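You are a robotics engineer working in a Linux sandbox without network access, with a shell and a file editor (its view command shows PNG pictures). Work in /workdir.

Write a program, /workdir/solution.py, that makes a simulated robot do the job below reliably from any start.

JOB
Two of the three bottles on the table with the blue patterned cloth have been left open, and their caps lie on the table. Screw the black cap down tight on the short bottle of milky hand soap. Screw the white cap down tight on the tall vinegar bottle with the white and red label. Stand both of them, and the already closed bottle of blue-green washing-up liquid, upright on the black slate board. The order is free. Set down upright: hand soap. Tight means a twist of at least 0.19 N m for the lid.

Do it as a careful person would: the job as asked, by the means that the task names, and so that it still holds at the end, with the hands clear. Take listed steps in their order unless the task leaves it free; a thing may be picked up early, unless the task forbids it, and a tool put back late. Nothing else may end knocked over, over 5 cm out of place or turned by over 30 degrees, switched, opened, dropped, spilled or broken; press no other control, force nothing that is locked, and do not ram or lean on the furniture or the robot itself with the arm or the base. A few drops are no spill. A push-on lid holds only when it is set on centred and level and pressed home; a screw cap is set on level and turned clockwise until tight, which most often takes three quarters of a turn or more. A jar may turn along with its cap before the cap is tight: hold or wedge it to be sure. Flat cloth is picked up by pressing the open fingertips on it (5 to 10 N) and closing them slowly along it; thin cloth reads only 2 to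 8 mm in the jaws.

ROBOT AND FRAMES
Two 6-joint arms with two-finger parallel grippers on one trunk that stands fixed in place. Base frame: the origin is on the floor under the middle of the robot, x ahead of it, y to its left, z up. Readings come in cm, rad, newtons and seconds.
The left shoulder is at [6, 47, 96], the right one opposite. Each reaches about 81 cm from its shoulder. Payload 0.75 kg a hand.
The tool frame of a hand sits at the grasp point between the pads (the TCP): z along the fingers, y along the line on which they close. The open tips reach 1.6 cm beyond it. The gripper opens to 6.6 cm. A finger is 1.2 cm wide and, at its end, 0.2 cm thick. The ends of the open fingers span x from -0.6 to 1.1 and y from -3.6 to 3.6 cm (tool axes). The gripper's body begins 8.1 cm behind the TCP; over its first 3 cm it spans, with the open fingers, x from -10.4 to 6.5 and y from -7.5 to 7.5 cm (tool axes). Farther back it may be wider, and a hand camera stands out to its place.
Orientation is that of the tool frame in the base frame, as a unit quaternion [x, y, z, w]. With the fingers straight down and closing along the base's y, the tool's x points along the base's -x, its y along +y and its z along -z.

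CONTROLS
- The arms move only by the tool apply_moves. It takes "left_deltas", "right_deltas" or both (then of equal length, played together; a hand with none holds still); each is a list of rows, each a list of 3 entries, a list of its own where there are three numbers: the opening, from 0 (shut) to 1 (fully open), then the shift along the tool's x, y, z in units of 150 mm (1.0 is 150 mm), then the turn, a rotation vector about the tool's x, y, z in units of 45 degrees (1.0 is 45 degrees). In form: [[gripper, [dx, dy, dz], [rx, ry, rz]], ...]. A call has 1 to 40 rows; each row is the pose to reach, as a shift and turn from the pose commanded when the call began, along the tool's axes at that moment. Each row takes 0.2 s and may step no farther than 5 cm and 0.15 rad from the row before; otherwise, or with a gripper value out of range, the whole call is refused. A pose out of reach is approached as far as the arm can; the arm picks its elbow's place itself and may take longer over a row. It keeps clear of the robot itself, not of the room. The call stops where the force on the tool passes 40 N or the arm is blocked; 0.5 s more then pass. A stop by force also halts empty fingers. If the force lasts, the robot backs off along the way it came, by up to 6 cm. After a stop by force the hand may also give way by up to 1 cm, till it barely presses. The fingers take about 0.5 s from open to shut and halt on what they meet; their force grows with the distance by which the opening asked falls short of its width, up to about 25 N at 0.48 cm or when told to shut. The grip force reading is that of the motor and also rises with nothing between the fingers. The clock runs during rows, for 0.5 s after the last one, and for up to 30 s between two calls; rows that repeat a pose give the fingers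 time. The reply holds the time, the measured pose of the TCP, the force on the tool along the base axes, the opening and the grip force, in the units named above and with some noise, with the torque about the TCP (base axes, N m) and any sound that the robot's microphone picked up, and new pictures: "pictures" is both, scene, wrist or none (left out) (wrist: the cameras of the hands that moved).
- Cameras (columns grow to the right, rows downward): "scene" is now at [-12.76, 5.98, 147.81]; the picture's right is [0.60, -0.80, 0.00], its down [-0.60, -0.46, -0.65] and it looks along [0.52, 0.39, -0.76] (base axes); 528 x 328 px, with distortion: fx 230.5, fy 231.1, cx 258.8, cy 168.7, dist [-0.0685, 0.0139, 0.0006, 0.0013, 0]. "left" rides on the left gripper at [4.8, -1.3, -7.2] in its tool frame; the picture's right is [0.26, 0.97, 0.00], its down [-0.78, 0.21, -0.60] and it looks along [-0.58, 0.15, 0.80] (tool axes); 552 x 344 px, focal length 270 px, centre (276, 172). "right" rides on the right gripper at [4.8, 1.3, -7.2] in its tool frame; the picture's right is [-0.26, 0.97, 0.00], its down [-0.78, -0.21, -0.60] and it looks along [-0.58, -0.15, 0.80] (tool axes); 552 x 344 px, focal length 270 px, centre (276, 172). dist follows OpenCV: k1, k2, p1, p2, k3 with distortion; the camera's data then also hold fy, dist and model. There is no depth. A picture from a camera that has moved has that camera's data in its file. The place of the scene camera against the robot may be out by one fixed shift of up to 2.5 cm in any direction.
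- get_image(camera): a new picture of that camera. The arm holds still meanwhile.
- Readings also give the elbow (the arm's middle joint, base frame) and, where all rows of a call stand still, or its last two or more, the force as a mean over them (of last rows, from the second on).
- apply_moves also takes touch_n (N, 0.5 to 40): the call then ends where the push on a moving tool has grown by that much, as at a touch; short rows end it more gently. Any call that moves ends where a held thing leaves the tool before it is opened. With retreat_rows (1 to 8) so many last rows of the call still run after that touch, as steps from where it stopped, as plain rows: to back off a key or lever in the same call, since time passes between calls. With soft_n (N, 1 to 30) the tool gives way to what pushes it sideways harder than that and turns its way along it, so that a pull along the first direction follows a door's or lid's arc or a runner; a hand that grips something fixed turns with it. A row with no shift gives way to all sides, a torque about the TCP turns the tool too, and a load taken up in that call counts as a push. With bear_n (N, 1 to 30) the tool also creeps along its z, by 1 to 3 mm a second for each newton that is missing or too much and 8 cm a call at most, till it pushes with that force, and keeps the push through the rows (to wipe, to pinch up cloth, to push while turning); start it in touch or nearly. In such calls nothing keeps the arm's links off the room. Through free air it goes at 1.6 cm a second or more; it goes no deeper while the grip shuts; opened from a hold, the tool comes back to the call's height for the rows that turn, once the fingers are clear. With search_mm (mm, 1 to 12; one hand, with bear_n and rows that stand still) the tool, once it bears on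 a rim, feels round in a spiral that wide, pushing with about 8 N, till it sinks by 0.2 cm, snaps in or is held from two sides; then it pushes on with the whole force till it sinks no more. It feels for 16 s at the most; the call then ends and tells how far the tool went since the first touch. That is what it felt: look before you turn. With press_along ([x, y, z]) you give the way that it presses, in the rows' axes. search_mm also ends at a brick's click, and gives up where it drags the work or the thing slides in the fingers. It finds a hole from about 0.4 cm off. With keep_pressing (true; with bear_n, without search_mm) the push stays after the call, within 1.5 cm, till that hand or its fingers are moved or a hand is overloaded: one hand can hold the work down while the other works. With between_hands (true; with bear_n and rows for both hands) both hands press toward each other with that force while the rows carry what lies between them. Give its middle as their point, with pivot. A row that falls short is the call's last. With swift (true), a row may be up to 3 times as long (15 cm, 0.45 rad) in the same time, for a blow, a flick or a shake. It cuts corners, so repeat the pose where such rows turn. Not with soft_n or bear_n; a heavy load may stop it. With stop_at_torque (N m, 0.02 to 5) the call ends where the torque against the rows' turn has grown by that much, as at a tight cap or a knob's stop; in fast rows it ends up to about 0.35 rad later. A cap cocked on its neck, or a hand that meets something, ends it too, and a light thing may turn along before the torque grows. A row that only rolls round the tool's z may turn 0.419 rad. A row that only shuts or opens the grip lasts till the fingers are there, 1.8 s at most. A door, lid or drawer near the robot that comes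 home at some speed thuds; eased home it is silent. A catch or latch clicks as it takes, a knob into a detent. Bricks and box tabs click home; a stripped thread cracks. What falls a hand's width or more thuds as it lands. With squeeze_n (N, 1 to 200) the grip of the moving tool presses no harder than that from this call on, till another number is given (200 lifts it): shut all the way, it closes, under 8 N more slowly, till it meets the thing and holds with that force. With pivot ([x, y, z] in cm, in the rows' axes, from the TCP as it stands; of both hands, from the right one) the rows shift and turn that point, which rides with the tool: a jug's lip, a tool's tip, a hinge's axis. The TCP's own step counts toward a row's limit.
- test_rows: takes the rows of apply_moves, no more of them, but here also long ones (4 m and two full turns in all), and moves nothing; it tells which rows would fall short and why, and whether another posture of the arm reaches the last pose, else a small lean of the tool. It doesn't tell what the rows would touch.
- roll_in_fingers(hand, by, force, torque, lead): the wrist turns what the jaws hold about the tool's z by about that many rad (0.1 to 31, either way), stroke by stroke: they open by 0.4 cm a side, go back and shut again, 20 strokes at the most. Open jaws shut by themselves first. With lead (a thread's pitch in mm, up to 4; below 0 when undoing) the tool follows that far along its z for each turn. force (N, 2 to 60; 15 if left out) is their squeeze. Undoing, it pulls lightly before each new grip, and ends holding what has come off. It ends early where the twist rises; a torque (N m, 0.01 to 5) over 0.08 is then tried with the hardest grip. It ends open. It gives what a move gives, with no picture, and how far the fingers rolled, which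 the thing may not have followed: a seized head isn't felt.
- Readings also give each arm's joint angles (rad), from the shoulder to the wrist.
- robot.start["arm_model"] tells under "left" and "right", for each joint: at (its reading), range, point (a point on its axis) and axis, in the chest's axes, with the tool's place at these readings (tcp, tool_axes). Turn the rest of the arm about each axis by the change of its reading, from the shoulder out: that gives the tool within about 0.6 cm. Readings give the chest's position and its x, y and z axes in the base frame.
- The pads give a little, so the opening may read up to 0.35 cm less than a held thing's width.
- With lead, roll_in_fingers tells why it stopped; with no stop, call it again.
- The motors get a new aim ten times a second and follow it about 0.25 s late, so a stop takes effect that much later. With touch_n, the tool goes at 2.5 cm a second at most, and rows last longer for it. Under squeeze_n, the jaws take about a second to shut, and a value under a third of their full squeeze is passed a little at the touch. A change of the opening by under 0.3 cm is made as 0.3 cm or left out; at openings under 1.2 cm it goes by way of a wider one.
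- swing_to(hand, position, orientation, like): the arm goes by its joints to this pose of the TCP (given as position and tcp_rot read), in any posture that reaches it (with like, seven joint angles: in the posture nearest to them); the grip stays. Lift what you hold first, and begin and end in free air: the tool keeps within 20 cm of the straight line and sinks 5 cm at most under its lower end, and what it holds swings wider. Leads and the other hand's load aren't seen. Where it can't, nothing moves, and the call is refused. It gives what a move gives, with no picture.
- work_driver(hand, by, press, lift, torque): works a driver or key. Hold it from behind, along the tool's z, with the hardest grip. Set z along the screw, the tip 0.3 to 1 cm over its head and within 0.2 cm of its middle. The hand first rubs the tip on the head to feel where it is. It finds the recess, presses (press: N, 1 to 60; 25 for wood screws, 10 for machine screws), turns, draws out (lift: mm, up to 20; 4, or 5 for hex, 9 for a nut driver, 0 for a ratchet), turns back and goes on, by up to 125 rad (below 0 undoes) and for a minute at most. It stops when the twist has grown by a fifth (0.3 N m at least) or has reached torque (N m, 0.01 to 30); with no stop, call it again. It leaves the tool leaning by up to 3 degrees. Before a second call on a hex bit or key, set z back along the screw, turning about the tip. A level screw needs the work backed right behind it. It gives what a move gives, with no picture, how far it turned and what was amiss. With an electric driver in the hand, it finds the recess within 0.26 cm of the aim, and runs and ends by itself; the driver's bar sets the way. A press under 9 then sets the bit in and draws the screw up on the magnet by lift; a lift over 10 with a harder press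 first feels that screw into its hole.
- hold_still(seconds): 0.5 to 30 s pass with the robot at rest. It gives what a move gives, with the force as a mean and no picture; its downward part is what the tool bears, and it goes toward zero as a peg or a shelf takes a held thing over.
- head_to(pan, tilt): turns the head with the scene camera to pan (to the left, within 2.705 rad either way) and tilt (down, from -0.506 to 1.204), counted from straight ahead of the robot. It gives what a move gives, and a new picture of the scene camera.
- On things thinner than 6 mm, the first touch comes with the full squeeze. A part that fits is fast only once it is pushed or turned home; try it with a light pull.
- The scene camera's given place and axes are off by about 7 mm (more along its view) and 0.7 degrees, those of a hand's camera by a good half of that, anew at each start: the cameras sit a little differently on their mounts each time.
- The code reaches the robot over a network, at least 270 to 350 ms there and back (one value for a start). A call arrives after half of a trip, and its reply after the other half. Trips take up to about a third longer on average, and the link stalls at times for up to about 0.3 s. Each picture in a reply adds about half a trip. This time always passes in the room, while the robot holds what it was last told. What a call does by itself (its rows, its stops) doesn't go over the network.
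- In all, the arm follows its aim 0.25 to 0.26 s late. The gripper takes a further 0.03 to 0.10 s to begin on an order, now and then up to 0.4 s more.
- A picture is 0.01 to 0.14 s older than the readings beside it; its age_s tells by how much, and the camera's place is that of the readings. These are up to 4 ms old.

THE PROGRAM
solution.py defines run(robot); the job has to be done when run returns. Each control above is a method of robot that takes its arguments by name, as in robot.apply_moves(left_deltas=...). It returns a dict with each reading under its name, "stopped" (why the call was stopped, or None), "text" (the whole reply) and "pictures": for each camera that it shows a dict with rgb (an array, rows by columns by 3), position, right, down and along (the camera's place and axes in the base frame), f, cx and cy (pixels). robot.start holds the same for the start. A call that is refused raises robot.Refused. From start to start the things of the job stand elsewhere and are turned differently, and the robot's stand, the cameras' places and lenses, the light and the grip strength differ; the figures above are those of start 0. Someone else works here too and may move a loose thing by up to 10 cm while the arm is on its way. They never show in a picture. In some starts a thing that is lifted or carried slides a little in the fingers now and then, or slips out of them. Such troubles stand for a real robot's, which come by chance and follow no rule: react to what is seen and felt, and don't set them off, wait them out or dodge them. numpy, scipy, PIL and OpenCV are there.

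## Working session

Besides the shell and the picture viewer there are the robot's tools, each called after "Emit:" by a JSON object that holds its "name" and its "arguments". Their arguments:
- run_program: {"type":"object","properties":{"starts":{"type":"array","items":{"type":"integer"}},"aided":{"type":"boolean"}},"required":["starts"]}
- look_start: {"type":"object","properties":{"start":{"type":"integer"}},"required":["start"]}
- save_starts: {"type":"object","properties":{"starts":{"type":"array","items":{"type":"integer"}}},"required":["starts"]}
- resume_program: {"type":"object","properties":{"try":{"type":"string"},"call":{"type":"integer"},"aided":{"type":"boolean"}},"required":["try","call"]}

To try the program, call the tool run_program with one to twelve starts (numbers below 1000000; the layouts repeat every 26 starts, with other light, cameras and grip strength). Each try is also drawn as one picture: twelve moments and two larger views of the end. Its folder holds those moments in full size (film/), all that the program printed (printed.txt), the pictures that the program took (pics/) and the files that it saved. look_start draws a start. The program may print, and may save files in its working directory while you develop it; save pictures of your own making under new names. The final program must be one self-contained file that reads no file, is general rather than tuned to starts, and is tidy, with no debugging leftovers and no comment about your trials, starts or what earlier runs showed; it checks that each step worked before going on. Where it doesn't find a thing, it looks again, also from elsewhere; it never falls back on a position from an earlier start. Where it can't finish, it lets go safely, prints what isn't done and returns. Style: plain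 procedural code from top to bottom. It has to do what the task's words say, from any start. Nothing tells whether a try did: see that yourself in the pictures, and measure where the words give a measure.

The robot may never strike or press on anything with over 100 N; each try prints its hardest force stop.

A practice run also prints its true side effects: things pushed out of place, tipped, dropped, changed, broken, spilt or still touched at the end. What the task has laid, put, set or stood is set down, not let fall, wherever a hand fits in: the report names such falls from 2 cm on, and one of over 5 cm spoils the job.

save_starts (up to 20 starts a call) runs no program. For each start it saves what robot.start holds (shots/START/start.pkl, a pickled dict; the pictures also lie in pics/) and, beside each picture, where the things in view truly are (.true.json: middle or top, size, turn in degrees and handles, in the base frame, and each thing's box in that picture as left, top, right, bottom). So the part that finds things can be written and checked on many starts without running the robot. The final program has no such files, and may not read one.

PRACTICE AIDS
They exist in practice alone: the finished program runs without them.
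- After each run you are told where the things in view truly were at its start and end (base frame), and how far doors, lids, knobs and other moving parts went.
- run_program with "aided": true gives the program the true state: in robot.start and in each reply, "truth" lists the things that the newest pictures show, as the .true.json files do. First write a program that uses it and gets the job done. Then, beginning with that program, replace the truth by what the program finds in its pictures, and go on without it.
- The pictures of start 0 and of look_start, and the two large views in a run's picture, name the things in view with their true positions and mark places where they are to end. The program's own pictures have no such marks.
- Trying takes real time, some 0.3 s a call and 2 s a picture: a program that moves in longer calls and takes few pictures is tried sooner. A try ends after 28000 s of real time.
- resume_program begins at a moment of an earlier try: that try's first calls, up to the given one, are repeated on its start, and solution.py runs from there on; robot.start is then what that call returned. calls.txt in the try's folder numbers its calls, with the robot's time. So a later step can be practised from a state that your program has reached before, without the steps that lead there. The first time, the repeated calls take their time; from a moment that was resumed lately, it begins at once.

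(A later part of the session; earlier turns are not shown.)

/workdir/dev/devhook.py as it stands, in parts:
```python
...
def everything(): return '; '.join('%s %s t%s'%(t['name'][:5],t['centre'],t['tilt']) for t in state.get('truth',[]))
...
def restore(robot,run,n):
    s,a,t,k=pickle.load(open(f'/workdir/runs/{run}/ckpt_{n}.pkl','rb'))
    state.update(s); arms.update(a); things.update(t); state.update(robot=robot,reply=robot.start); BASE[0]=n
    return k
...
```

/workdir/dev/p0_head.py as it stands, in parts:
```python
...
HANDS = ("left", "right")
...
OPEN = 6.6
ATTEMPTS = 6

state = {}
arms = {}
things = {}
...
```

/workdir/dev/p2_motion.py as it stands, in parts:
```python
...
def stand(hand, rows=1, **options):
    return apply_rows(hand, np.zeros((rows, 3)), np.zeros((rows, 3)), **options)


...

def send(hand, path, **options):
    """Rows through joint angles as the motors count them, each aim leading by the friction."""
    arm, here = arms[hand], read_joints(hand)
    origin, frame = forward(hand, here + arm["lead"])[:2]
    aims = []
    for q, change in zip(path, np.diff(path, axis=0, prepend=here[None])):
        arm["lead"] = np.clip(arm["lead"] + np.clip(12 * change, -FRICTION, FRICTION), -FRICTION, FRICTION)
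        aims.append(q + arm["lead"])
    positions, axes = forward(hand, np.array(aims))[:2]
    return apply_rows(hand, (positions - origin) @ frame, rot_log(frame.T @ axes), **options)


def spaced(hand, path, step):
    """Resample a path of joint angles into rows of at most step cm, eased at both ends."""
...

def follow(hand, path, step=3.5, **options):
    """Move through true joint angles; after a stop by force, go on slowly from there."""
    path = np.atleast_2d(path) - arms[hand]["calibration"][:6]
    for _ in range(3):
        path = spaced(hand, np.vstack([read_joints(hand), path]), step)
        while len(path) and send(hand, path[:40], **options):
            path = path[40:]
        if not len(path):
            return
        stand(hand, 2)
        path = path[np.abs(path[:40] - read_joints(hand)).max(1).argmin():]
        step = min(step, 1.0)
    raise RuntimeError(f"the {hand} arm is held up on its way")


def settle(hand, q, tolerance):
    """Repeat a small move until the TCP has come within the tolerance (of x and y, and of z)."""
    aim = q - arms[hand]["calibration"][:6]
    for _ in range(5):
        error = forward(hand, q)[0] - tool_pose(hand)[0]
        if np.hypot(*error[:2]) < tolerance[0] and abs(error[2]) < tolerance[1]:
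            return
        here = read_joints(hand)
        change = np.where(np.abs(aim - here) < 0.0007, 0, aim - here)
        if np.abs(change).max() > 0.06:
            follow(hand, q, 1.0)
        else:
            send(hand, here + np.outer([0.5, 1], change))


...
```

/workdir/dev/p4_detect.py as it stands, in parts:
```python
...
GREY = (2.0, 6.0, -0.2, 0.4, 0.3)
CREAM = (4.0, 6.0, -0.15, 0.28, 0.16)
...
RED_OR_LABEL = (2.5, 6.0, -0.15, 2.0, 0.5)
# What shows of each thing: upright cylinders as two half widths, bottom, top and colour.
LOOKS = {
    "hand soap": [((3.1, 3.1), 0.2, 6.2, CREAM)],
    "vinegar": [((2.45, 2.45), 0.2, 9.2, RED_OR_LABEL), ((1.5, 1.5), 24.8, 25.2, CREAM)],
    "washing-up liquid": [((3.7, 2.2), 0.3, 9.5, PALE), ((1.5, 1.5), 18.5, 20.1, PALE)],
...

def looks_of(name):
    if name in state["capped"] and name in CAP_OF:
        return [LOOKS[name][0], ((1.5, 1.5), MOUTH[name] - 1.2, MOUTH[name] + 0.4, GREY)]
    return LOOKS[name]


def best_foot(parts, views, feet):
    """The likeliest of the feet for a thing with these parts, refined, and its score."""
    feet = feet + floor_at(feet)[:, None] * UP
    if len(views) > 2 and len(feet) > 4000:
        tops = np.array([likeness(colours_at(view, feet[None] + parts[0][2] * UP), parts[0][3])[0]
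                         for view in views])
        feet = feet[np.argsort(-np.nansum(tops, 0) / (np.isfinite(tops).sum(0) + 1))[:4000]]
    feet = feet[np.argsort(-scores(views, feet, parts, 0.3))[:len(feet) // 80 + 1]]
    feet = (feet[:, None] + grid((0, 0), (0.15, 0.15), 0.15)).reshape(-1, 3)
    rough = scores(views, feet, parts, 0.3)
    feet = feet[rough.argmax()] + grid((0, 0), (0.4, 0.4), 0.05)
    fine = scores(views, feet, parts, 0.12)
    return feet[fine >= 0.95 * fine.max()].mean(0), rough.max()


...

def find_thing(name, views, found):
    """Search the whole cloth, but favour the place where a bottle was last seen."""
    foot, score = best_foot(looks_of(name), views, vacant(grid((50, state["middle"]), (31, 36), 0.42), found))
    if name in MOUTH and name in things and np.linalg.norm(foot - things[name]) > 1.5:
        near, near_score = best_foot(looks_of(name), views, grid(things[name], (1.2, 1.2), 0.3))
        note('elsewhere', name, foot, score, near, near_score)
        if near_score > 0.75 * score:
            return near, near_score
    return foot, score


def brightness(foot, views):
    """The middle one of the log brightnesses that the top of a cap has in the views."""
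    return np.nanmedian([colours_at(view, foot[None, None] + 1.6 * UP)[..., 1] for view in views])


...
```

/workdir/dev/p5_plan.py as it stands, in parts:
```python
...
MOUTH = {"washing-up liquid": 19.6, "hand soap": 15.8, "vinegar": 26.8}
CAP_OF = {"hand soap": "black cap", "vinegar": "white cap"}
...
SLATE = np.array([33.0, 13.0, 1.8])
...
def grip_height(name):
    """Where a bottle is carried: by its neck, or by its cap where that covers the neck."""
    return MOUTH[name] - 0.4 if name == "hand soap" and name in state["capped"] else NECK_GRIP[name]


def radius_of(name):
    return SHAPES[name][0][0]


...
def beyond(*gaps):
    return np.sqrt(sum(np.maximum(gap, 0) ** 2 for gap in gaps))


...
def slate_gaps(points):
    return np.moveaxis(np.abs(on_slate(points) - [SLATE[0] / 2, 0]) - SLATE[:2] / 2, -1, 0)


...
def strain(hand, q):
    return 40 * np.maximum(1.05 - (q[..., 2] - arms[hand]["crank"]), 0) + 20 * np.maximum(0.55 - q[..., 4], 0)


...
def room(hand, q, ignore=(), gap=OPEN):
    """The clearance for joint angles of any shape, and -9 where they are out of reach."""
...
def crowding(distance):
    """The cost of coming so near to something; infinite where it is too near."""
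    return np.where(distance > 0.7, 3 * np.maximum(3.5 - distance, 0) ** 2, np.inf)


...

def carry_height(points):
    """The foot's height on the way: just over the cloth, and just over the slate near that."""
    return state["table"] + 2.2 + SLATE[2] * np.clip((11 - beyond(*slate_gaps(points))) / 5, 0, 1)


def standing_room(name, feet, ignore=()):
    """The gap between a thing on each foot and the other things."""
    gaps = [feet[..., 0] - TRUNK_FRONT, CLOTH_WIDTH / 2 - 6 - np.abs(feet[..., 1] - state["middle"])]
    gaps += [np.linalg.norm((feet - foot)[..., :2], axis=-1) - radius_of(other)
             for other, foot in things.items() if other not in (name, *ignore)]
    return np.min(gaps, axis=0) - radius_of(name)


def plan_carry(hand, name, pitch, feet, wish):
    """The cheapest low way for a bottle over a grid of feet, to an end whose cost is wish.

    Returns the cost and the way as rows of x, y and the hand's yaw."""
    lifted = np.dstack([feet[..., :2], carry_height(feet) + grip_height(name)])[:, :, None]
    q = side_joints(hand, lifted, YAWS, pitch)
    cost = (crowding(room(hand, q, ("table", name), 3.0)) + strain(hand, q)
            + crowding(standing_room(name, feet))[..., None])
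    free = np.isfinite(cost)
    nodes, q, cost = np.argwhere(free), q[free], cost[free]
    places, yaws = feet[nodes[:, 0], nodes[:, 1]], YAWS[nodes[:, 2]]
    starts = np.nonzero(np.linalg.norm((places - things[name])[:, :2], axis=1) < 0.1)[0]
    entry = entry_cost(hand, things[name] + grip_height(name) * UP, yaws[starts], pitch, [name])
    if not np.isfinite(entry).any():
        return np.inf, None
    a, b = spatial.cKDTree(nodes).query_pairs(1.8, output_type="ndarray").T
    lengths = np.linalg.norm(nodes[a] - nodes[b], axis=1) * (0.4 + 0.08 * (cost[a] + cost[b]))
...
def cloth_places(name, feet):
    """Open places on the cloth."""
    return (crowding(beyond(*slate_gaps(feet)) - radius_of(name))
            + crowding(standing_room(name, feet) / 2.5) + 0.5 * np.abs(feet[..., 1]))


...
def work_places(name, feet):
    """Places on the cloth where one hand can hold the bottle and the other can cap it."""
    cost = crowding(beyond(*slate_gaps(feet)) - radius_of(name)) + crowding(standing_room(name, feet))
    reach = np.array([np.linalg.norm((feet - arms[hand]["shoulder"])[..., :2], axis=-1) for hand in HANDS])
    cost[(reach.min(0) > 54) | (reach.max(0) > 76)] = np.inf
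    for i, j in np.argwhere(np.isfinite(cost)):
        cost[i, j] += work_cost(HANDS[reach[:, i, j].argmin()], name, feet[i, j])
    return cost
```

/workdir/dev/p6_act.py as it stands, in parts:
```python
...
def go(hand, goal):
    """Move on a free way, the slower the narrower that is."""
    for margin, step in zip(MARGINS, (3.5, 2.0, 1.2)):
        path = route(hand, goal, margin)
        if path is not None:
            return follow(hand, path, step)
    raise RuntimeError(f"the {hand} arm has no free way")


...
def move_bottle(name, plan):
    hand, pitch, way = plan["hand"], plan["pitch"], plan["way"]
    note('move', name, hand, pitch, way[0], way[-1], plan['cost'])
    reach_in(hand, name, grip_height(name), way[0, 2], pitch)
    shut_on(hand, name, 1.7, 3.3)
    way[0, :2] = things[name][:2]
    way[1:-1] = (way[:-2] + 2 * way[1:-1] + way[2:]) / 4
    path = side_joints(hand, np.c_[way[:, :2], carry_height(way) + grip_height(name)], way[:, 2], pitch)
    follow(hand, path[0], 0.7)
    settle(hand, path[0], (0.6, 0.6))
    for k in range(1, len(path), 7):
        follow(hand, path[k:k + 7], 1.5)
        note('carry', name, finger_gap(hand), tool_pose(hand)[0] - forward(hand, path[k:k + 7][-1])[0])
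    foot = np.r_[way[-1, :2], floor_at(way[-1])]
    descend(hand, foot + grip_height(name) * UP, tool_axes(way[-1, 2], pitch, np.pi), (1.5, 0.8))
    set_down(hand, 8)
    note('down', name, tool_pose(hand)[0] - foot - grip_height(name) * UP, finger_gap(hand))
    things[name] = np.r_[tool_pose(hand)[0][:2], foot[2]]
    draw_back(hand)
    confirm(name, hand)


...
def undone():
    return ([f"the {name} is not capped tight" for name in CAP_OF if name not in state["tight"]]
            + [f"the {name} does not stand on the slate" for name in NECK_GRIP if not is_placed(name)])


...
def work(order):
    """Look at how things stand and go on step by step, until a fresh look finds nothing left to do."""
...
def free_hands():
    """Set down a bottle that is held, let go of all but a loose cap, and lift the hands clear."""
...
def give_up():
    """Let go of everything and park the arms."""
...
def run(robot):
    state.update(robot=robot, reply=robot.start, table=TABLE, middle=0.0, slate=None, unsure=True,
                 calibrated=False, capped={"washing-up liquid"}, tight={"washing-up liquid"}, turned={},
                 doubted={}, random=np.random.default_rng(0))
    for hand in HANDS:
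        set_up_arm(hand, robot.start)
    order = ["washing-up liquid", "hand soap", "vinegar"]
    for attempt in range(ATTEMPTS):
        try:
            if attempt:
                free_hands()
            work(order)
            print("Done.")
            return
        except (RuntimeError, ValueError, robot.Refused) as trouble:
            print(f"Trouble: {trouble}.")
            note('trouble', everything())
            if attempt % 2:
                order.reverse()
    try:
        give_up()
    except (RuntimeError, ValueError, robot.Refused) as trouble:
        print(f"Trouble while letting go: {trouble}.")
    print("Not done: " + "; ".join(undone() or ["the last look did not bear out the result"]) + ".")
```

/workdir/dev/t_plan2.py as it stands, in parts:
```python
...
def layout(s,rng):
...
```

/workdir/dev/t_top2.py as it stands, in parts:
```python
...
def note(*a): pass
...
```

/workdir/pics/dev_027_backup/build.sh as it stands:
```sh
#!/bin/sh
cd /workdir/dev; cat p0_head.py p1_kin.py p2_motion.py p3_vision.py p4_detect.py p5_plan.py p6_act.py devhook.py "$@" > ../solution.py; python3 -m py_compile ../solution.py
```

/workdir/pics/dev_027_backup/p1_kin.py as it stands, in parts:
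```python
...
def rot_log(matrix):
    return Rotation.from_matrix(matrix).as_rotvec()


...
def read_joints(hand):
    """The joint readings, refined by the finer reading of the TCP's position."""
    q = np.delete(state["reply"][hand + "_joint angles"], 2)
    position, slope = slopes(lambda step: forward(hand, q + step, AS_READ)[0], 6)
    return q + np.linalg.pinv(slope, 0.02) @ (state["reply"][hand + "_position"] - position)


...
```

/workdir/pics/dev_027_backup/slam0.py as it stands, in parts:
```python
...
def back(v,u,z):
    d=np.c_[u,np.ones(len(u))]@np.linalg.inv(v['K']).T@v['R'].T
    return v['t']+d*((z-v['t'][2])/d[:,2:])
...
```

```bash
cd /workdir/dev; cat t_62b.py; cat ../runs/035_start62/printed.txt | cut -c1-220 | sed -n 1,70p; ls ../runs/035_start62
```

```text
from offl import *
V=loadv('035_start62'); ims=[]
for i,v in enumerate(V):
    f=np.array([42.48,23.77,75.05]) if i<21 else np.array([42.05,16.75,75.05])
    if i in(13,14,15,16,17,18): continue
    if not all(in_sight(v,f+h*UP) for h in(1,7,14)): continue
    c=project(v,f+7*UP); s=np.linalg.norm(v['t']-f)/40/3.2
    im=cv2.warpAffine(gam(v),np.array([[s,0,c[0]-120*s],[0,s,c[1]-120*s]]),(240,240),flags=cv2.INTER_CUBIC|cv2.WARP_INVERSE_MAP)
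    cv2.putText(im,'%d c%d'%(i,v['call']),(5,18),0,0.6,(0,255,255),2); ims.append(im)
sheet(ims[:4]+ims[-20::2]+ims[6:10],6,1.0); print(len(ims))
KIND 10
[33 99s] shared [1523 1438  709 1394  825 2043 1266 1685 1084 1652 1201 1318 1090] 
[33 99s] calibrated True 10.00 75.05 
[33 99s] slate [65.5  9.5] -1.50 0.75 
[33 99s] found hand soap [42.48 23.77 75.05] 0.57 -10.36  true [42.0, 24.0, 82.8] tilt 0 yaw 0.0
[33 99s] found vinegar [36.61  2.4  75.05] 0.65 -14.70  true [36.2, 2.7, 88.3] tilt 0 yaw 67.0
[33 99s] found washing-up liquid [32.43 11.03 75.05] 0.47 -20.40  true [32.0, 11.3, 84.8] tilt 0 yaw -26.0
[33 99s] found black cap [32.2  26.59 75.05] 0.65 -18.74 
[33 99s] found white cap [32.3  -7.21 75.05] 0.63 -17.75 
[33 99s] caps [('black cap', array([32.2 , 26.59, 75.05]), np.float32(3.9924629)), ('white cap', array([32.3 , -7.21, 75.05]), np.float32(5.4935207))] 
INJECT shift black cap
== checkpoint 33 located
[33 99s] move washing-up liquid left 0.30 [32.43 11.03 -0.7 ] [69.93 11.03 -0.17] 86.31  true [32.0, 11.3, 84.8] tilt 0 yaw -26.0
[35 133s] confirm washing-up liquid [-0.18 -0.05 -0.  ] 0.45 2 [-0.17 -0.05 -0.  ] 0.45  true [32.0, 11.3, 84.8] tilt 0 yaw -26.0
[37 136s] confirm washing-up liquid [-0.1   0.06 -0.  ] 0.48 2 [-0.1   0.08 -0.  ] 0.48  true [32.0, 11.3, 84.8] tilt 0 yaw -26.0
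[39 141s] gripped washing-up liquid 2.56 [ 0.02  0.   18.39]  true [32.0, 11.3, 84.8] tilt 0 yaw -26.0
[42 147s] carry washing-up liquid 2.56 [-0.24 -0.06  0.02]  true [42.3, 12.8, 88.7] tilt 0 yaw -14.0
[43 149s] carry washing-up liquid 2.56 [ 0.03 -0.06 -0.12]  true [53.0, 11.4, 88.6] tilt 1 yaw 5.0
[44 152s] carry washing-up liquid 2.56 [-0.04 -0.03  0.03]  true [63.6, 11.4, 88.8] tilt 1 yaw 5.0
[45 154s] carry washing-up liquid 2.56 [ 0.13  0.   -0.19]  true [69.7, 11.4, 88.5] tilt 1 yaw 5.0
[47 156s]   descended [0.03 0.04 0.12] 
[48 159s] down washing-up liquid [0.05 0.02 0.13] 2.56  true [69.7, 11.6, 86.7] tilt 2 yaw 4.0
[51 164s] confirm washing-up liquid [0.26 0.19 0.  ] 0.56 2 [0.25 0.24 0.  ] 0.57  true [69.8, 11.8, 86.6] tilt 0 yaw 4.0
== checkpoint 51 step
[52 172s] work cost hand soap inf None  true [42.0, 24.0, 82.8] tilt 0 yaw 0.0
[52 172s] work cost vinegar inf 9.95  true [36.2, 2.7, 88.3] tilt 0 yaw 67.0
[52 172s] move vinegar left 0.30 [36.61  2.4  -0.52] [23.11 -8.1  -0.52] 9.95  true [36.2, 2.7, 88.3] tilt 0 yaw 67.0
[54 187s] confirm vinegar [-0.17  0.02 -0.  ] 0.85 2 [-0.17  0.03 -0.  ] 0.88  true [36.2, 2.7, 88.3] tilt 0 yaw 67.0
[56 190s] confirm vinegar [-0.14  0.19 -0.  ] 0.70 2 [-0.14  0.21 -0.  ] 0.71  true [36.2, 2.7, 88.3] tilt 0 yaw 67.0
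[58 194s] gripped vinegar 2.09 [ 0.11 -0.2  22.96]  true [36.2, 2.6, 88.3] tilt 0 yaw 67.0
[61 200s] carry vinegar 2.06 [0.19 0.02 0.65]  true [26.0, -1.9, 90.7] tilt 2 yaw 69.0
[62 202s] carry vinegar 2.06 [ 0.02  0.12 -0.17]  true [22.7, -7.6, 89.9] tilt 1 yaw 69.0
[64 204s]   descended [-0.01 -0.21  0.19] 
[65 207s] down vinegar [ 0.12 -0.21  0.5 ] 2.06  true [22.8, -8.1, 88.3] tilt 1 yaw 69.0
[68 212s] confirm vinegar [-0.07 -0.02 -0.  ] 0.64 2 [-0.07 -0.02 -0.  ] 0.64  true [22.9, -8.2, 88.3] tilt 0 yaw 68.0
== checkpoint 68 step
[69 220s] work cost hand soap inf 4.79  true [42.0, 24.0, 82.8] tilt 0 yaw 0.0
[69 220s] move hand soap left 0.30 [42.48 23.77 -1.92] [37.98 11.77 -1.92] 4.79  true [42.0, 24.0, 82.8] tilt 0 yaw 0.0
[71 231s] confirm hand soap [ 0.02  0.08 -0.  ] 0.80 1 [ 0.03  0.08 -0.  ] 0.80  true [42.0, 24.0, 82.8] tilt 0 yaw 0.0
[73 234s] confirm hand soap [ 0.09  0.16 -0.  ] 0.54 1 [ 0.09  0.16 -0.  ] 0.55  true [42.0, 24.0, 82.8] tilt 0 yaw 0.0
[75 238s] gripped hand soap 2.11 [-0.03  0.04 14.56]  true [42.0, 24.0, 82.8] tilt 0 yaw 0.0
   [78] stopped: stopped in row 8 (left hand): the held thing left the tool; the commanded pose is now the measured one
Trouble: the hand soap has slipped out of the left hand.
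[78 244s] trouble washi [69.8, 11.8, 86.6] t0; slate [64.7, 9.2, 75.8] t0; hand  [41.6, 17.0, 82.8] t0; vineg [22.9, -8.2, 88.3] t0; lid [32.0, 27.0, 75.7] t0; lid [32.0, -7.0, 75.7] t0; lid [69.8, 11.8, 96.0] t0 
[118 370s] slate [65.5  9.5] 0.00 0.70 
[118 370s]    before [0.69] 
[118 370s] elsewhere hand soap [70.32 12.08 76.85] 0.14 [43.27 23.85 75.05] 0.00  true [41.6, 17.0, 82.8] tilt 0 yaw 0.0
[118 370s] found hand soap [70.32 12.08 76.85] 0.14 0.60  true [41.6, 17.0, 82.8] tilt 0 yaw 0.0
Trouble: the hand soap is not to be seen.
[118 370s] trouble washi [69.8, 11.8, 86.6] t0; slate [64.7, 9.2, 75.8] t0; hand  [41.6, 17.0, 82.8] t0; vineg [22.9, -8.2, 88.3] t0; lid [32.0, 27.0, 75.7] t0 
[155 484s] slate [65.   9.5] -1.50 0.68 
[155 484s]    before [0.68] 
[155 484s] elsewhere hand soap [70.69 12.15 76.85] 0.07 [41.71 23.92 75.05] 0.01  true [41.6, 17.0, 82.8] tilt 0 yaw 0.0
[155 484s] found hand soap [70.69 12.15 76.85] 0.07 0.52  true [41.6, 17.0, 82.8] tilt 0 yaw 0.0
Trouble: the hand soap is not to be seen.
[155 484s] trouble washi [69.8, 11.8, 86.6] t0; slate [64.7, 9.2, 75.8] t0; hand  [41.6, 17.0, 82.8] t0; vineg [22.9, -8.2, 88.3] t0; lid [32.0, 27.0, 75.7] t0 
[192 601s] slate [65.   9.5] 0.00 0.69 
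[192 601s]    before [0.68] 
[192 601s] elsewhere hand soap [70.49 12.11 76.85] 0.14 [41.38 25.47 75.05] 0.01  true [41.6, 17.0, 82.8] tilt 0 yaw 0.0
[192 601s] found hand soap [70.49 12.11 76.85] 0.14 0.56  true [41.6, 17.0, 82.8] tilt 0 yaw 0.0
Trouble: the hand soap is not to be seen.
[192 601s] trouble washi [69.8, 11.8, 86.6] t0; slate [64.7, 9.2, 75.8] t0; hand  [41.6, 17.0, 82.8] t0; vineg [22.9, -8.2, 88.3] t0; lid [32.0, 27.0, 75.7] t0 
[231 727s] slate [65.   9.5] -1.50 0.71 
[231 727s]    before [0.71] 
[231 727s] elsewhere hand soap [23.72 -6.13 75.05] 0.07 [41.62 24.01 75.05] 0.01  true [41.6, 17.0, 82.8] tilt 0 yaw 0.0
[231 727s] found hand soap [23.72 -6.13 75.05] 0.07 -28.06  true [41.6, 17.0, 82.8] tilt 0 yaw 0.0
Trouble: the hand soap is not to be seen.
[231 727s] trouble washi [69.8, 11.8, 86.6] t0; slate [64.7, 9.2, 75.8] t0; hand  [41.6, 17.0, 82.8] t0; vineg [22.9, -8.2, 88.3] t0; lid [32.0, 27.0, 75.7] t0 
[271 859s] slate [65.5  9.5] 0.00 0.73 
[271 859s]    before [0.73] 
calls.txt
ckpt_33.pkl
ckpt_51.pkl
ckpt_68.pkl
film
film.png
log.pkl
pics
printed.txt
solution.py
views.pkl
```

```bash
cd /workdir/dev; python3 t_62b.py; ls t_62*; cat t_62.py
```

```text
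34
t_62.py
t_62b.py
from offl import *
V=loadv('035_start62'); W=V[21:35]; state['slate']=W[0]['slate']; state['capped']=set(W[0]['capped'])
print(state['capped'],state['middle'])
for c in ([42,16.8],):
    f,s=best_foot(LOOKS['hand soap'],W,grid(c,(1.2,1.2),0.3)); print(f,s)
    feet=grid((50,state['middle']),(31,36),0.42); feet=feet+floor_at(feet)[:,None]*UP; parts=LOOKS['hand soap']
    tops=np.array([likeness(colours_at(v,feet[None]+parts[0][2]*UP),parts[0][3])[0] for v in W]); t=np.nansum(tops,0)/(np.isfinite(tops).sum(0)+1)
    i=np.linalg.norm(feet-f,axis=1).argmin(); print('rank',(t>t[i]).sum(),t[i],tops[:,i])
    for v in W:
        col=colours_at(v,(f+6.2*UP)[None,None])[0,0]; print(v['camera'],col[1],col[0]-col[1],col[2]-col[1],support(v,f[None],np.eye(2)*3.1,0.2,6.2,CREAM,0.3))
```

View /workdir/pics/t.png

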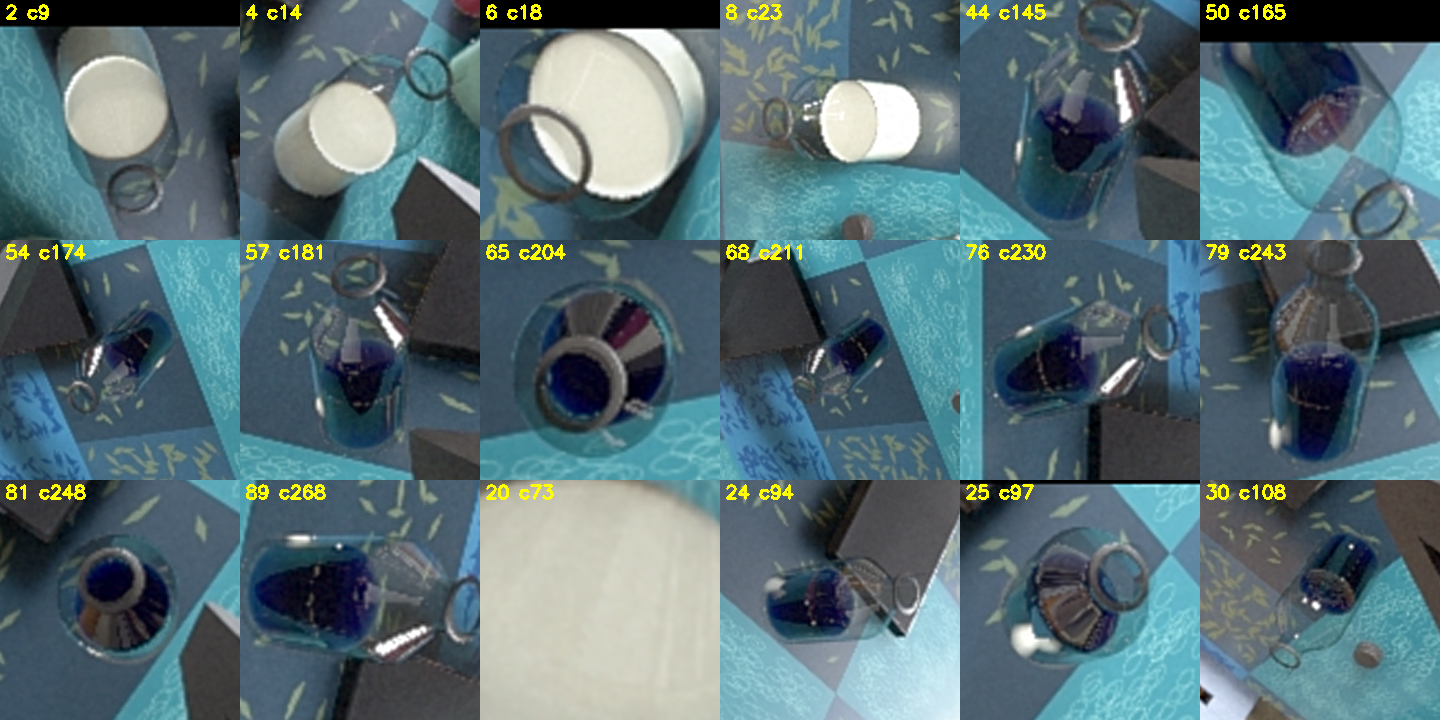

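```bash
cd /workdir/dev; cp -r /workdir/dev /workdir/dev_bak_035; grep -h "stopped:" ../runs/02[78]_*/printed.txt ../runs/03[245]_*/printed.txt | sed 's/\[[0-9]*\]//; s/row [0-9]*/row N/; s/[0-9.]* N/X N/g' | cut -c1-110 | sort | uniq -c | sort -rn | head
python3 - <<'EOF'
import re
def sub(f,a,b,n=1):
    s=open(f).read(); assert s.count(a)==n,(f,a,s.count(a)); open(f,'w').write(s.replace(a,b))
# ---- C
s=open('p2_motion.py').read()
i=s.index('def follow('); j=s.index('def settle(')
s=s[:i]+'''def play(hand, path, step):
    """Send a path in rows of at most step cm; returns the rows passed and those that a stop left over."""
    rows = spaced(hand, np.vstack([read_joints(hand), path]), step)
    for first in range(0, len(rows), 40):
        if not send(hand, rows[first:first + 40]):
            stand(hand, 2)
            reached = first + np.abs(rows[first:first + 40] - read_joints(hand)).max(1).argmin()
            return rows[:reached], rows[reached:]
    return rows, rows[:0]


def follow(hand, path, step=3.5, retry=True):
    """Move through true joint angles. After a stop by force try once more, slowly, or else go back."""
    begin = read_joints(hand)
    passed, left_over = play(hand, np.atleast_2d(path) - arms[hand]["calibration"][:6], step)
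    if len(left_over) and retry:
        left_over = play(hand, left_over, min(step, 1.0))[1]
    if len(left_over):
        play(hand, np.vstack([passed[::-1], begin]), min(step, 2.0))
        raise RuntimeError(f"the {hand} arm is held up on its way")


'''+s[j:]
open('p2_motion.py','w').write(s)
sub('p2_motion.py','def send(hand, path, **options):','def send(hand, path):')
sub('p2_motion.py','rot_log(frame.T @ axes), **options)','rot_log(frame.T @ axes))')
sub('p6_act.py','return follow(hand, path, step)','return follow(hand, path, step, retry=False)')
# ---- A
sub('p5_plan.py','''def carry_height(points):
    """The foot's height on the way: just over the cloth, and just over the slate near that."""
    return state["table"] + 2.2 + SLATE[2] * np.clip((11 - beyond(*slate_gaps(points))) / 5, 0, 1)
''','''def carry_height(name, points):
    """The height of the grip on the way: an open bottle skims the cloth, a closed one clears the slate."""
    near_slate = np.clip((11 - beyond(*slate_gaps(points))) / 5, 0, 1)
    lift = np.where(name in state["capped"], 2.2 + SLATE[2] * near_slate, 1.4)
    return state["table"] + lift + grip_height(name)


def slate_room(name, feet):
    """The gap between a thing on each foot and the slate."""
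    return beyond(*slate_gaps(feet)) - radius_of(name)
''')
sub('p5_plan.py','carry_height(feet) + grip_height(name)]','carry_height(name, feet)]')
sub('p5_plan.py','''    cost = (crowding(room(hand, q, ("table", name), 3.0)) + strain(hand, q)
            + crowding(standing_room(name, feet))[..., None])
''','''    cost = crowding(room(hand, q, ("table", name), 3.0)) + strain(hand, q)
    cost += crowding(standing_room(name, feet))[..., None]
    if name not in state["capped"]:
        cost += crowding(slate_room(name, feet))[..., None]
''')
sub('p5_plan.py','''    return (crowding(beyond(*slate_gaps(feet)) - radius_of(name))
            + crowding(standing_room(name, feet) / 2.5) + 0.5 * np.abs(feet[..., 1]))''',
'''    return (crowding(slate_room(name, feet)) + crowding(standing_room(name, feet) / 2.5)
            + 0.5 * np.abs(feet[..., 1]))''')
sub('p5_plan.py','crowding(beyond(*slate_gaps(feet)) - radius_of(name)) + crowding(standing_room(name, feet))','crowding(slate_room(name, feet)) + crowding(standing_room(name, feet))')
sub('p6_act.py','carry_height(way) + grip_height(name)]','carry_height(name, way)]')
sub('p6_act.py','(1.5, 0.8))','(1.4, 0.8))')
EOF
cat > t_gap.py <<'EOF'
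from t_plan2 import *
for s in range(26):
    layout(s,np.random.default_rng(0)); print(s,[(k[:4],round(float(slate_room(k,f)),1)) for k,f in things.items()])
EOF
python3 t_gap.py
```

```text
     63     stopped: stopped in rowX N (left hand): the torque grew by the amount asked; the commanded pose is now the
     51     stopped: stopped in rowX N (right hand): the torque grew by the amount asked; the commanded pose is now th
      5     stopped: stopped in rowX N (left hand): the held thing left the tool; the commanded pose is now the measur
      3     stopped: stopped in rowX N (right hand): the force on the tool passed its limit at X N (the readings are f
      1     stopped: stopped in rowX N (left hand): the force on the tool passed its limit at X N (the readings are fr
0 [('hand', 11.9), ('vine', 3.8), ('wash', 16.1), ('blac', 22.7), ('whit', 19.8)]
1 [('hand', 5.6), ('vine', 13.7), ('wash', 5.1), ('blac', 16.9), ('whit', 17.5)]
2 [('hand', 5.6), ('vine', 7.4), ('wash', 0.7), ('blac', 16.9), ('whit', 17.5)]
3 [('hand', 10.0), ('vine', 14.6), ('wash', 11.7), ('blac', 21.2), ('whit', 19.9)]
4 [('hand', 5.7), ('vine', 6.6), ('wash', 10.5), ('blac', 16.7), ('whit', 16.8)]
5 [('hand', 9.6), ('vine', 3.1), ('wash', 11.0), ('blac', 19.0), ('whit', 13.4)]
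6 [('hand', 7.4), ('vine', 4.9), ('wash', 9.9), ('blac', 17.9), ('whit', 15.6)]
7 [('hand', 4.8), ('vine', 8.7), ('wash', 12.6), ('blac', 15.5), ('whit', 14.3)]
8 [('hand', 11.4), ('vine', 16.6), ('wash', 3.9), ('blac', 22.7), ('whit', 20.5)]
9 [('hand', 5.6), ('vine', 7.4), ('wash', 2.4), ('blac', 16.9), ('whit', 17.5)]
10 [('hand', 6.5), ('vine', 9.4), ('wash', 12.3), ('blac', 17.9), ('whit', 17.7)]
11 [('hand', 5.6), ('vine', 12.0), ('wash', 2.0), ('blac', 16.9), ('whit', 17.5)]
12 [('hand', 5.6), ('vine', 13.5), ('wash', 1.6), ('blac', 16.9), ('whit', 17.5)]
13 [('hand', 5.6), ('vine', 7.4), ('wash', 5.4), ('blac', 16.9), ('whit', 17.5)]
14 [('hand', 12.6), ('vine', 11.3), ('wash', 8.7), ('blac', 24.2), ('whit', 22.6)]
15 [('hand', 10.8), ('vine', 18.8), ('wash', 13.2), ('blac', 22.0), ('whit', 19.2)]
16 [('hand', 5.6), ('vine', 7.2), ('wash', 1.3), ('blac', 16.9), ('whit', 17.5)]
17 [('hand', 5.6), ('vine', 11.5), ('wash', 1.4), ('blac', 16.9), ('whit', 17.5)]
18 [('hand', 6.4), ('vine', 3.9), ('wash', 7.9), ('blac', 17.9), ('whit', 17.5)]
19 [('hand', 5.6), ('vine', 7.4), ('wash', 9.2), ('blac', 16.9), ('whit', 17.5)]
20 [('hand', 8.6), ('vine', 9.0), ('wash', 13.4), ('blac', 20.2), ('whit', 20.0)]
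21 [('hand', 6.3), ('vine', 10.0), ('wash', 12.6), ('blac', 16.7), ('whit', 16.1)]
22 [('hand', 5.6), ('vine', 11.4), ('wash', 11.4), ('blac', 16.9), ('whit', 17.5)]
23 [('hand', 8.3), ('vine', 6.5), ('wash', 2.5), ('blac', 19.6), ('whit', 17.3)]
24 [('hand', 5.6), ('vine', 12.3), ('wash', 8.0), ('blac', 16.9), ('whit', 17.5)]
25 [('hand', 7.4), ('vine', 4.3), ('wash', 16.1), ('blac', 18.1), ('whit', 16.5)]
```

```bash
cd /workdir/dev; python3 - <<'EOF'
def sub(f,a,b,n=1):
    s=open(f).read(); assert s.count(a)==n,(f,a,s.count(a)); open(f,'w').write(s.replace(a,b))
s=open('p5_plan.py').read()
i=s.index('def carry_height('); j=s.index('def standing_room(')
s=s[:i]+'''def slate_room(name, feet):
    """The gap between a thing on each foot and the slate."""
    return beyond(*slate_gaps(feet)) - radius_of(name)


def carry_height(name, feet):
    """The grip's height on the way: low over the cloth, lowest when open, and up a ramp to the slate."""
    lift, ramp = (2.2, 5.0) if name in state["capped"] else (1.4, 2.0)
    lift += SLATE[2] * np.clip(1.5 - slate_room(name, feet) / ramp, 0, 1)
    return state["table"] + lift + grip_height(name)


'''+s[j:]
open('p5_plan.py','w').write(s)
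sub('p5_plan.py','cost += crowding(slate_room(name, feet))[..., None]','cost += np.minimum(crowding(slate_room(name, feet)), 40)[..., None]')
EOF
(python3 t_plan2.py 'range(0,13)' 2 > /tmp/pa.txt 2>&1 &) ; timeout 560 python3 t_plan2.py 'range(13,26)' 2 > /tmp/pb.txt 2>&1; cat /tmp/pa.txt /tmp/pb.txt
```

```text
0 0 15s ok wl c58>(23,1 m1.4) hl c11>27,10 CAPh hl c30>(13,0 m3.0) vl c5>35,14 CAPv vl c11>(4,-1 m1.9)
0 1 16s ok wl c58>(23,1 m1.7) hl c11>27,10 CAPh hl c31>(13,0 m3.0) vl c5>35,15 CAPv vl c11>(4,0 m1.7)
1 0 17s ok wr c70>(22,-1 m1.2) hl c16>42,10 CAPh hr c38>(13,0 m2.8) CAPv vr c14>(4,-0 m1.4)
1 1 18s ok wr c44>(22,-1 m1.9) hl c16>42,11 CAPh hr c31>(14,-0 m3.2) CAPv vr c8>(5,-1 m2.2)
2 0 20s ok wl c89>(20,1 m2.1) hl c7>26,15 CAPh hl c58>(12,-1 m2.2) vr c11>35,-16 CAPv vl c21>(5,1 m2.1)
2 1 20s ok wl c56>(22,1 m1.5) hl c7>28,16 CAPh hl c33>(14,-1 m2.6) vr c11>35,-16 CAPv vl c15>(5,0 m2.4)
3 0 21s ok wl c43>(23,1 m1.9) hl c38>40,12 CAPh hl c16>(13,1 m2.7) vr c11>36,-15 CAPv vl c13>(5,-1 m2.1)
3 1 19s ok wl c46>(22,1 m1.7) hl c39>40,11 CAPh hl c25>(13,0 m3.1) vr c11>36,-14 CAPv vl c11>(5,-0 m2.3)
4 0 25s ok wl c33>(25,1 m2.0) hl c17>34,12 CAPh hl c11>(15,0 m2.8) vl c13>35,-14 CAPv vl c7>(5,-1 m2.8)
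4 1 22s ok wl c33>(24,-0 m2.6) hl c14>37,14 CAPh hl c11>(14,0 m3.3) vr c10>35,-15 CAPv vr c9>(5,-1 m2.3)
5 0 18s ok wr c105>(20,-0 m2.6) CAPh hl c72>(12,2 m1.1) vl c6>24,-7 CAPv vr c13>(4,-2 m1.6)
5 1 14s ok wr c105>(20,0 m2.6) CAPh hl c73>(12,1 m2.1) vl c6>25,-8 CAPv vr c15>(5,-1 m2.3)
6 0 14s ok wr c51>(23,-1 m1.5) hl c7>40,13 CAPh hr c17>(14,-0 m3.1) vr c5>33,-14 CAPv vr c8>(5,0 m2.1)
6 1 14s ok wr c68>(22,-0 m2.6) hl c9>41,13 CAPh hr c39>(13,-1 m2.2) vr c5>33,-14 CAPv vr c15>(5,2 m1.8)
7 0 13s ok wr c110>(21,-2 m1.2) WAY CAPh hl c41>(14,2 m1.7) vl c4>23,-7 CAPv vr c10>(5,-1 m2.6)
7 1 13s ok wr c108>(21,-1 m1.9) CAPh hl c48>(12,2 m1.2) vl c4>24,-7 CAPv vr c14>(4,-2 m1.9)
8 0 18s ok wl c37>(23,1 m2.0) hl c31>42,13 CAPh hl c16>(14,-1 m2.5) vl c9>31,11 CAPv vl c8>(5,-0 m2.4)
8 1 17s ok wl c32>(23,0 m2.4) hl c28>41,12 CAPh hl c16>(14,-0 m3.0) vl c9>33,-13 CAPv vl c10>(5,-1 m2.0)
9 0 16s ok wl c42>(23,-1 m2.0) hl c33>39,17 CAPh hl c17>(14,1 m2.5) vr c11>36,-15 CAPv vr c10>(5,0 m2.0)
9 1 18s ok wl c30>(24,0 m2.4) vr c13>36,-15 hl c7>35,10 CAPh hl c12>(15,-0 m3.2) CAPv vr c8>(5,-1 m2.6)
10 0 17s ok wl c93>(21,2 m0.9) vl c12>23,-8 hl c5>38,12 CAPh hl c38>(13,-2 m1.8) CAPv vl c17>(4,1 m1.7)
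10 1 15s ok wl c76>(21,1 m1.7) hl c61>23,0 CAPh hl c52>(13,1 m2.8) vl c10>23,-8 CAPv vl c15>(4,-0 m1.7)
11 0 15s ok wl c84>(21,1 m1.7) hl c22>38,14 CAPh hl c50>(12,1 m2.0) vl c6>23,-6 CAPv vl c17>(5,-1 m2.1)
11 1 15s ok wl c89>(20,1 m1.7) hl c23>41,13 CAPh hl c50>(12,1 m2.3) vl c6>24,-7 CAPv vr c16>(4,-1 m1.8)
12 0 16s ok wr c61>(22,-0 m2.5) hl c17>42,10 CAPh hr c44>(13,-1 m2.5) vr c2>32,-14 CAPv vr c13>(5,2 m2.0)
12 1 16s ok wr c66>(21,0 m2.5) hl c17>42,10 CAPh hr c46>(12,-0 m3.1) vr c2>31,-15 CAPv vr c17>(4,0 m1.1)
13 0 15s ok wl c32>(24,1 m2.1) hl c13>37,14 CAPh hl c11>(14,-1 m2.4) vr c11>35,-16 CAPv vr c9>(5,-0 m2.4)
13 1 21s ok wl c33>(24,-0 m2.4) hl c12>37,14 CAPh hl c13>(14,-0 m3.0) vr c11>36,-15 CAPv vr c9>(5,-1 m2.1)
14 0 20s ok wr c56>(23,-0 m2.7) hl c5>38,12 CAPh hr c23>(14,-0 m3.1) vr c7>26,-17 CAPv vr c12>(6,-0 m3.3)
14 1 20s ok wr c72>(21,-0 m2.3) hl c6>38,11 CAPh hr c48>(12,1 m2.5) vr c7>28,-17 CAPv vr c17>(5,-2 m2.1)
15 0 19s ok wl c62>(22,0 m2.4) hl c9>40,13 CAPh hl c28>(13,0 m2.9) vr c6>35,-15 CAPv vl c12>(4,-0 m1.8)
15 1 20s ok wl c59>(22,0 m2.2) hl c10>40,13 CAPh hl c30>(13,-1 m2.4) vr c6>35,-15 CAPv vl c13>(4,1 m1.7)
16 0 23s ok wl c38>(24,0 m2.3) vr c15>35,-15 hl c9>33,10 CAPh hl c12>(15,0 m3.1) CAPv vr c9>(5,-1 m2.5)
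16 1 30s ok wl c39>(23,1 m2.2) vr c14>37,-15 hl c9>36,12 CAPh hl c17>(14,1 m2.6) CAPv vr c8>(5,-1 m2.5)
17 0 21s ok wl c104>(20,1 m1.7) hl c16>42,13 CAPh hl c55>(12,1 m2.3) vl c5>23,-7 CAPv vr c15>(5,-1 m2.4)
17 1 22s ok wl c74>(22,1 m1.2) hl c18>42,14 CAPh hl c34>(12,-2 m1.3) vl c6>23,-6 CAPv vl c16>(6,2 m1.7)
18 0 13s ok wl c165>(18,2 m0.5) hl c7>40,12 CAPh hl c94>(11,-2 m1.5) vl c7>23,-7 CAPv vr c19>(4,3 m1.4)
18 1 14s ok wl c181>(18,1 m1.2) hl c7>40,12 CAPh hl c118>(10,-2 m1.3) vl c8>23,-6 CAPv vl c24>(4,2 m1.0)
19 0 14s ok wl c56>(22,2 m0.8) hl c6>38,13 CAPh hl c21>(14,-1 m1.8) vr c10>38,-14 CAPv vr c6>(5,-1 m2.3)
19 1 13s ok wl c114>(20,1 m1.8) hl c5>40,13 CAPh hl c73>(12,-2 m0.9) vr c10>24,-7 CAPv vl c12>(5,1 m2.3)
20 0 14s ok wr c240>(17,-0 m2.3) hl c10>41,13 CAPh hr c142>(10,3 m0.6) vr c5>34,-13 CAPv vr c20>(5,-2 m2.1)
20 1 14s ok wr c197>(18,-0 m2.4) hl c7>41,12 CAPh hr c123>(10,2 m1.4) vr c5>32,-14 CAPv vr c29>(4,-2 m1.4)
21 0 18s ok wl c56>(22,1 m1.3) vl c10>23,-6 hl c5>39,11 CAPh hl c20>(14,-0 m2.9) CAPv vl c13>(5,1 m2.4)
21 1 17s ok wl c38>(23,1 m1.7) vr c11>36,-15 hl c8>39,12 CAPh hl c16>(15,-0 m2.8) CAPv vl c12>(5,-1 m2.7)
22 0 18s ok wl c54>(22,1 m1.9) vr c11>35,-15 hl c8>39,12 CAPh hl c24>(14,-1 m2.4) CAPv vl c11>(5,0 m2.5)
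22 1 17s ok wl c53>(23,2 m1.0) vr c12>36,-16 hl c8>29,17 CAPh hl c18>(14,0 m3.2) CAPv vl c15>(5,-1 m2.1)
23 0 12s ok wl c69>(22,1 m1.4) hl c7>38,15 CAPh hl c35>(12,-1 m2.8) vr c10>35,-15 CAPv vr c15>(4,-2 m1.6)
23 1 13s ok wl c77>(21,1 m1.2) hl c7>38,15 CAPh hl c40>(13,-0 m3.3) vr c10>35,-15 CAPv vr c11>(5,-1 m2.3)
24 0 15s ok wl c35>(24,-0 m2.2) hl c23>37,8 CAPh hl c10>(14,-1 m2.6) vr c14>36,-15 CAPv vr c8>(5,-1 m2.7)
24 1 15s ok wl c36>(24,0 m2.7) hl c26>39,17 CAPh hl c11>(14,1 m2.7) vr c12>37,-15 CAPv vr c10>(5,0 m2.2)
25 0 17s ok wr c69>(22,-0 m2.7) hr c22>40,12 CAPh hr c48>(13,1 m2.5) vr c5>35,-14 CAPv vr c15>(4,-1 m1.2)
25 1 16s ok wr c80>(21,-0 m2.5) hl c18>26,3 CAPh hr c67>(12,-1 m2.3) vr c5>35,-15 CAPv vr c12>(5,1 m2.0)
```

```bash
cd /workdir/dev; python3 - <<'EOF'
def sub(f,a,b,n=1):
    s=open(f).read(); assert s.count(a)==n,(f,a,s.count(a)); open(f,'w').write(s.replace(a,b))
sub('p4_detect.py','''LOOKS = {
    "hand soap": [((3.1, 3.1), 0.2, 6.2, CREAM)],
    "vinegar": [((2.45, 2.45), 0.2, 9.2, RED_OR_LABEL), ((1.5, 1.5), 24.8, 25.2, CREAM)],''','''RINGS = {"hand soap": ((1.5, 1.5), 13.65, 14.05, GREY), "vinegar": ((1.5, 1.5), 24.8, 25.2, CREAM)}
LOOKS = {
    "hand soap": [((3.1, 3.1), 0.2, 6.2, CREAM)],
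    "vinegar": [((2.45, 2.45), 0.2, 9.2, RED_OR_LABEL), RINGS["vinegar"]],''')
sub('p4_detect.py','''def looks_of(name):
    if name in state["capped"] and name in CAP_OF:
        return [LOOKS[name][0], ((1.5, 1.5), MOUTH[name] - 1.2, MOUTH[name] + 0.4, GREY)]
    return LOOKS[name]
''','''def looks_of(name):
    """The parts by which a thing is known as it now stands."""
    if name in state["capped"] and name in CAP_OF:
        cap = (1.5, 1.5), MOUTH[name] - 1.2, MOUTH[name] + 0.4, GREY
        return [cap] if name in state["by top"] else [LOOKS[name][0], cap]
    return [RINGS[name]] if name in state["by top"] else LOOKS[name]
''')
sub('p4_detect.py','if len(views) > 2 and len(feet) > 4000:','if len(views) > 2 and len(feet) > 4000 and parts[0] not in RINGS.values():')
sub('p4_detect.py','''def find_thing(name, views, found):
    """Search the whole cloth''','''def search(name, views, found):
    """Search the whole cloth''')
sub('p4_detect.py','''def brightness(foot, views):''','''def find_thing(name, views, found):
    """A thing's foot and score; an open bottle whose contents do not show is known by its top alone."""
    is_open = name in CAP_OF and name not in state["capped"]
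    if is_open:
        state["by top"].discard(name)
    foot, score = search(name, views, found)
    if is_open and score < 0.25:
        state["by top"].add(name)
        foot, score = search(name, views, found)
    return foot, score


def brightness(foot, views):''')
sub('p6_act.py','''doubted={}, random=np.random.default_rng(0))''','''doubted={}, by_top=set(), random=np.random.default_rng(0))''')
s=open('p4_detect.py').read().replace('"by top"','"by_top"'); open('p4_detect.py','w').write(s)
sub('p0_head.py','ATTEMPTS = 6','ATTEMPTS = 8')
EOF
cat x_down.py; cat ../runs/035_start62/calls.txt | sed -n 66,82p | cut -c1-150
cat > x_62.py <<'EOF'
def main(robot):
    restore(robot,'035_start62',68); state['by_top']=set()
    t=robot.start['time_s']; late=t>230; BASE[0]=78 if late else 68
    order = ["washing-up liquid", "hand soap", "vinegar"]
    first=[not late]
    _loc=locate_things
    def loc():
        if first[0]: first[0]=False; return
        _loc()
    globals()['locate_things']=loc
    if late:
        for h in HANDS: arms[h]['lead']=np.zeros(6)
        arms['left']['grip']=0.0
    for attempt in range(int(late),ATTEMPTS):
        try:
            if attempt: free_hands()
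            work(order); print("Done."); return
        except (RuntimeError, ValueError, robot.Refused) as trouble:
            print(f"Trouble: {trouble}."); note('trouble', everything())
            if attempt % 2: order.reverse()
    give_up(); print('Not done',undone())
EOF
./build.sh x_62.py
```

```text
def main(robot):
    restore(robot,'028_start36',31); BASE[0]=37
    h='left'; arms[h]['grip']=0.0
    def show(label):
        r=state['reply']; take_view(h)
        for r in (r,state['reply']): print(label,tool_pose(h)[0],finger_gap(h),r[h+'_wrist_force'],[(t['name'][:4],t['centre'],t['tilt'],t['yaw']) for t in r.get('truth',[]) if t['name'].startswith('wash') or (t['name']=='lid' and t['centre'][2]>80)])
    show('start')
    p,ax=tool_pose(h); slide(h,p+3.2*UP,ax,0.7); show('lifted')
66 208.5 s apply_moves
67 211.1 s apply_moves
68 212.2 s apply_moves
69 220.3 s apply_moves
70 230.1 s apply_moves
71 231.1 s apply_moves
72 233.0 s apply_moves
73 234.1 s apply_moves
74 236.4 s apply_moves
75 238.0 s apply_moves
76 239.8 s apply_moves
77 241.1 s apply_moves
78 243.6 s apply_moves
79 245.1 s apply_moves
80 248.7 s apply_moves
81 250.3 s apply_moves
82 252.9 s apply_moves
```

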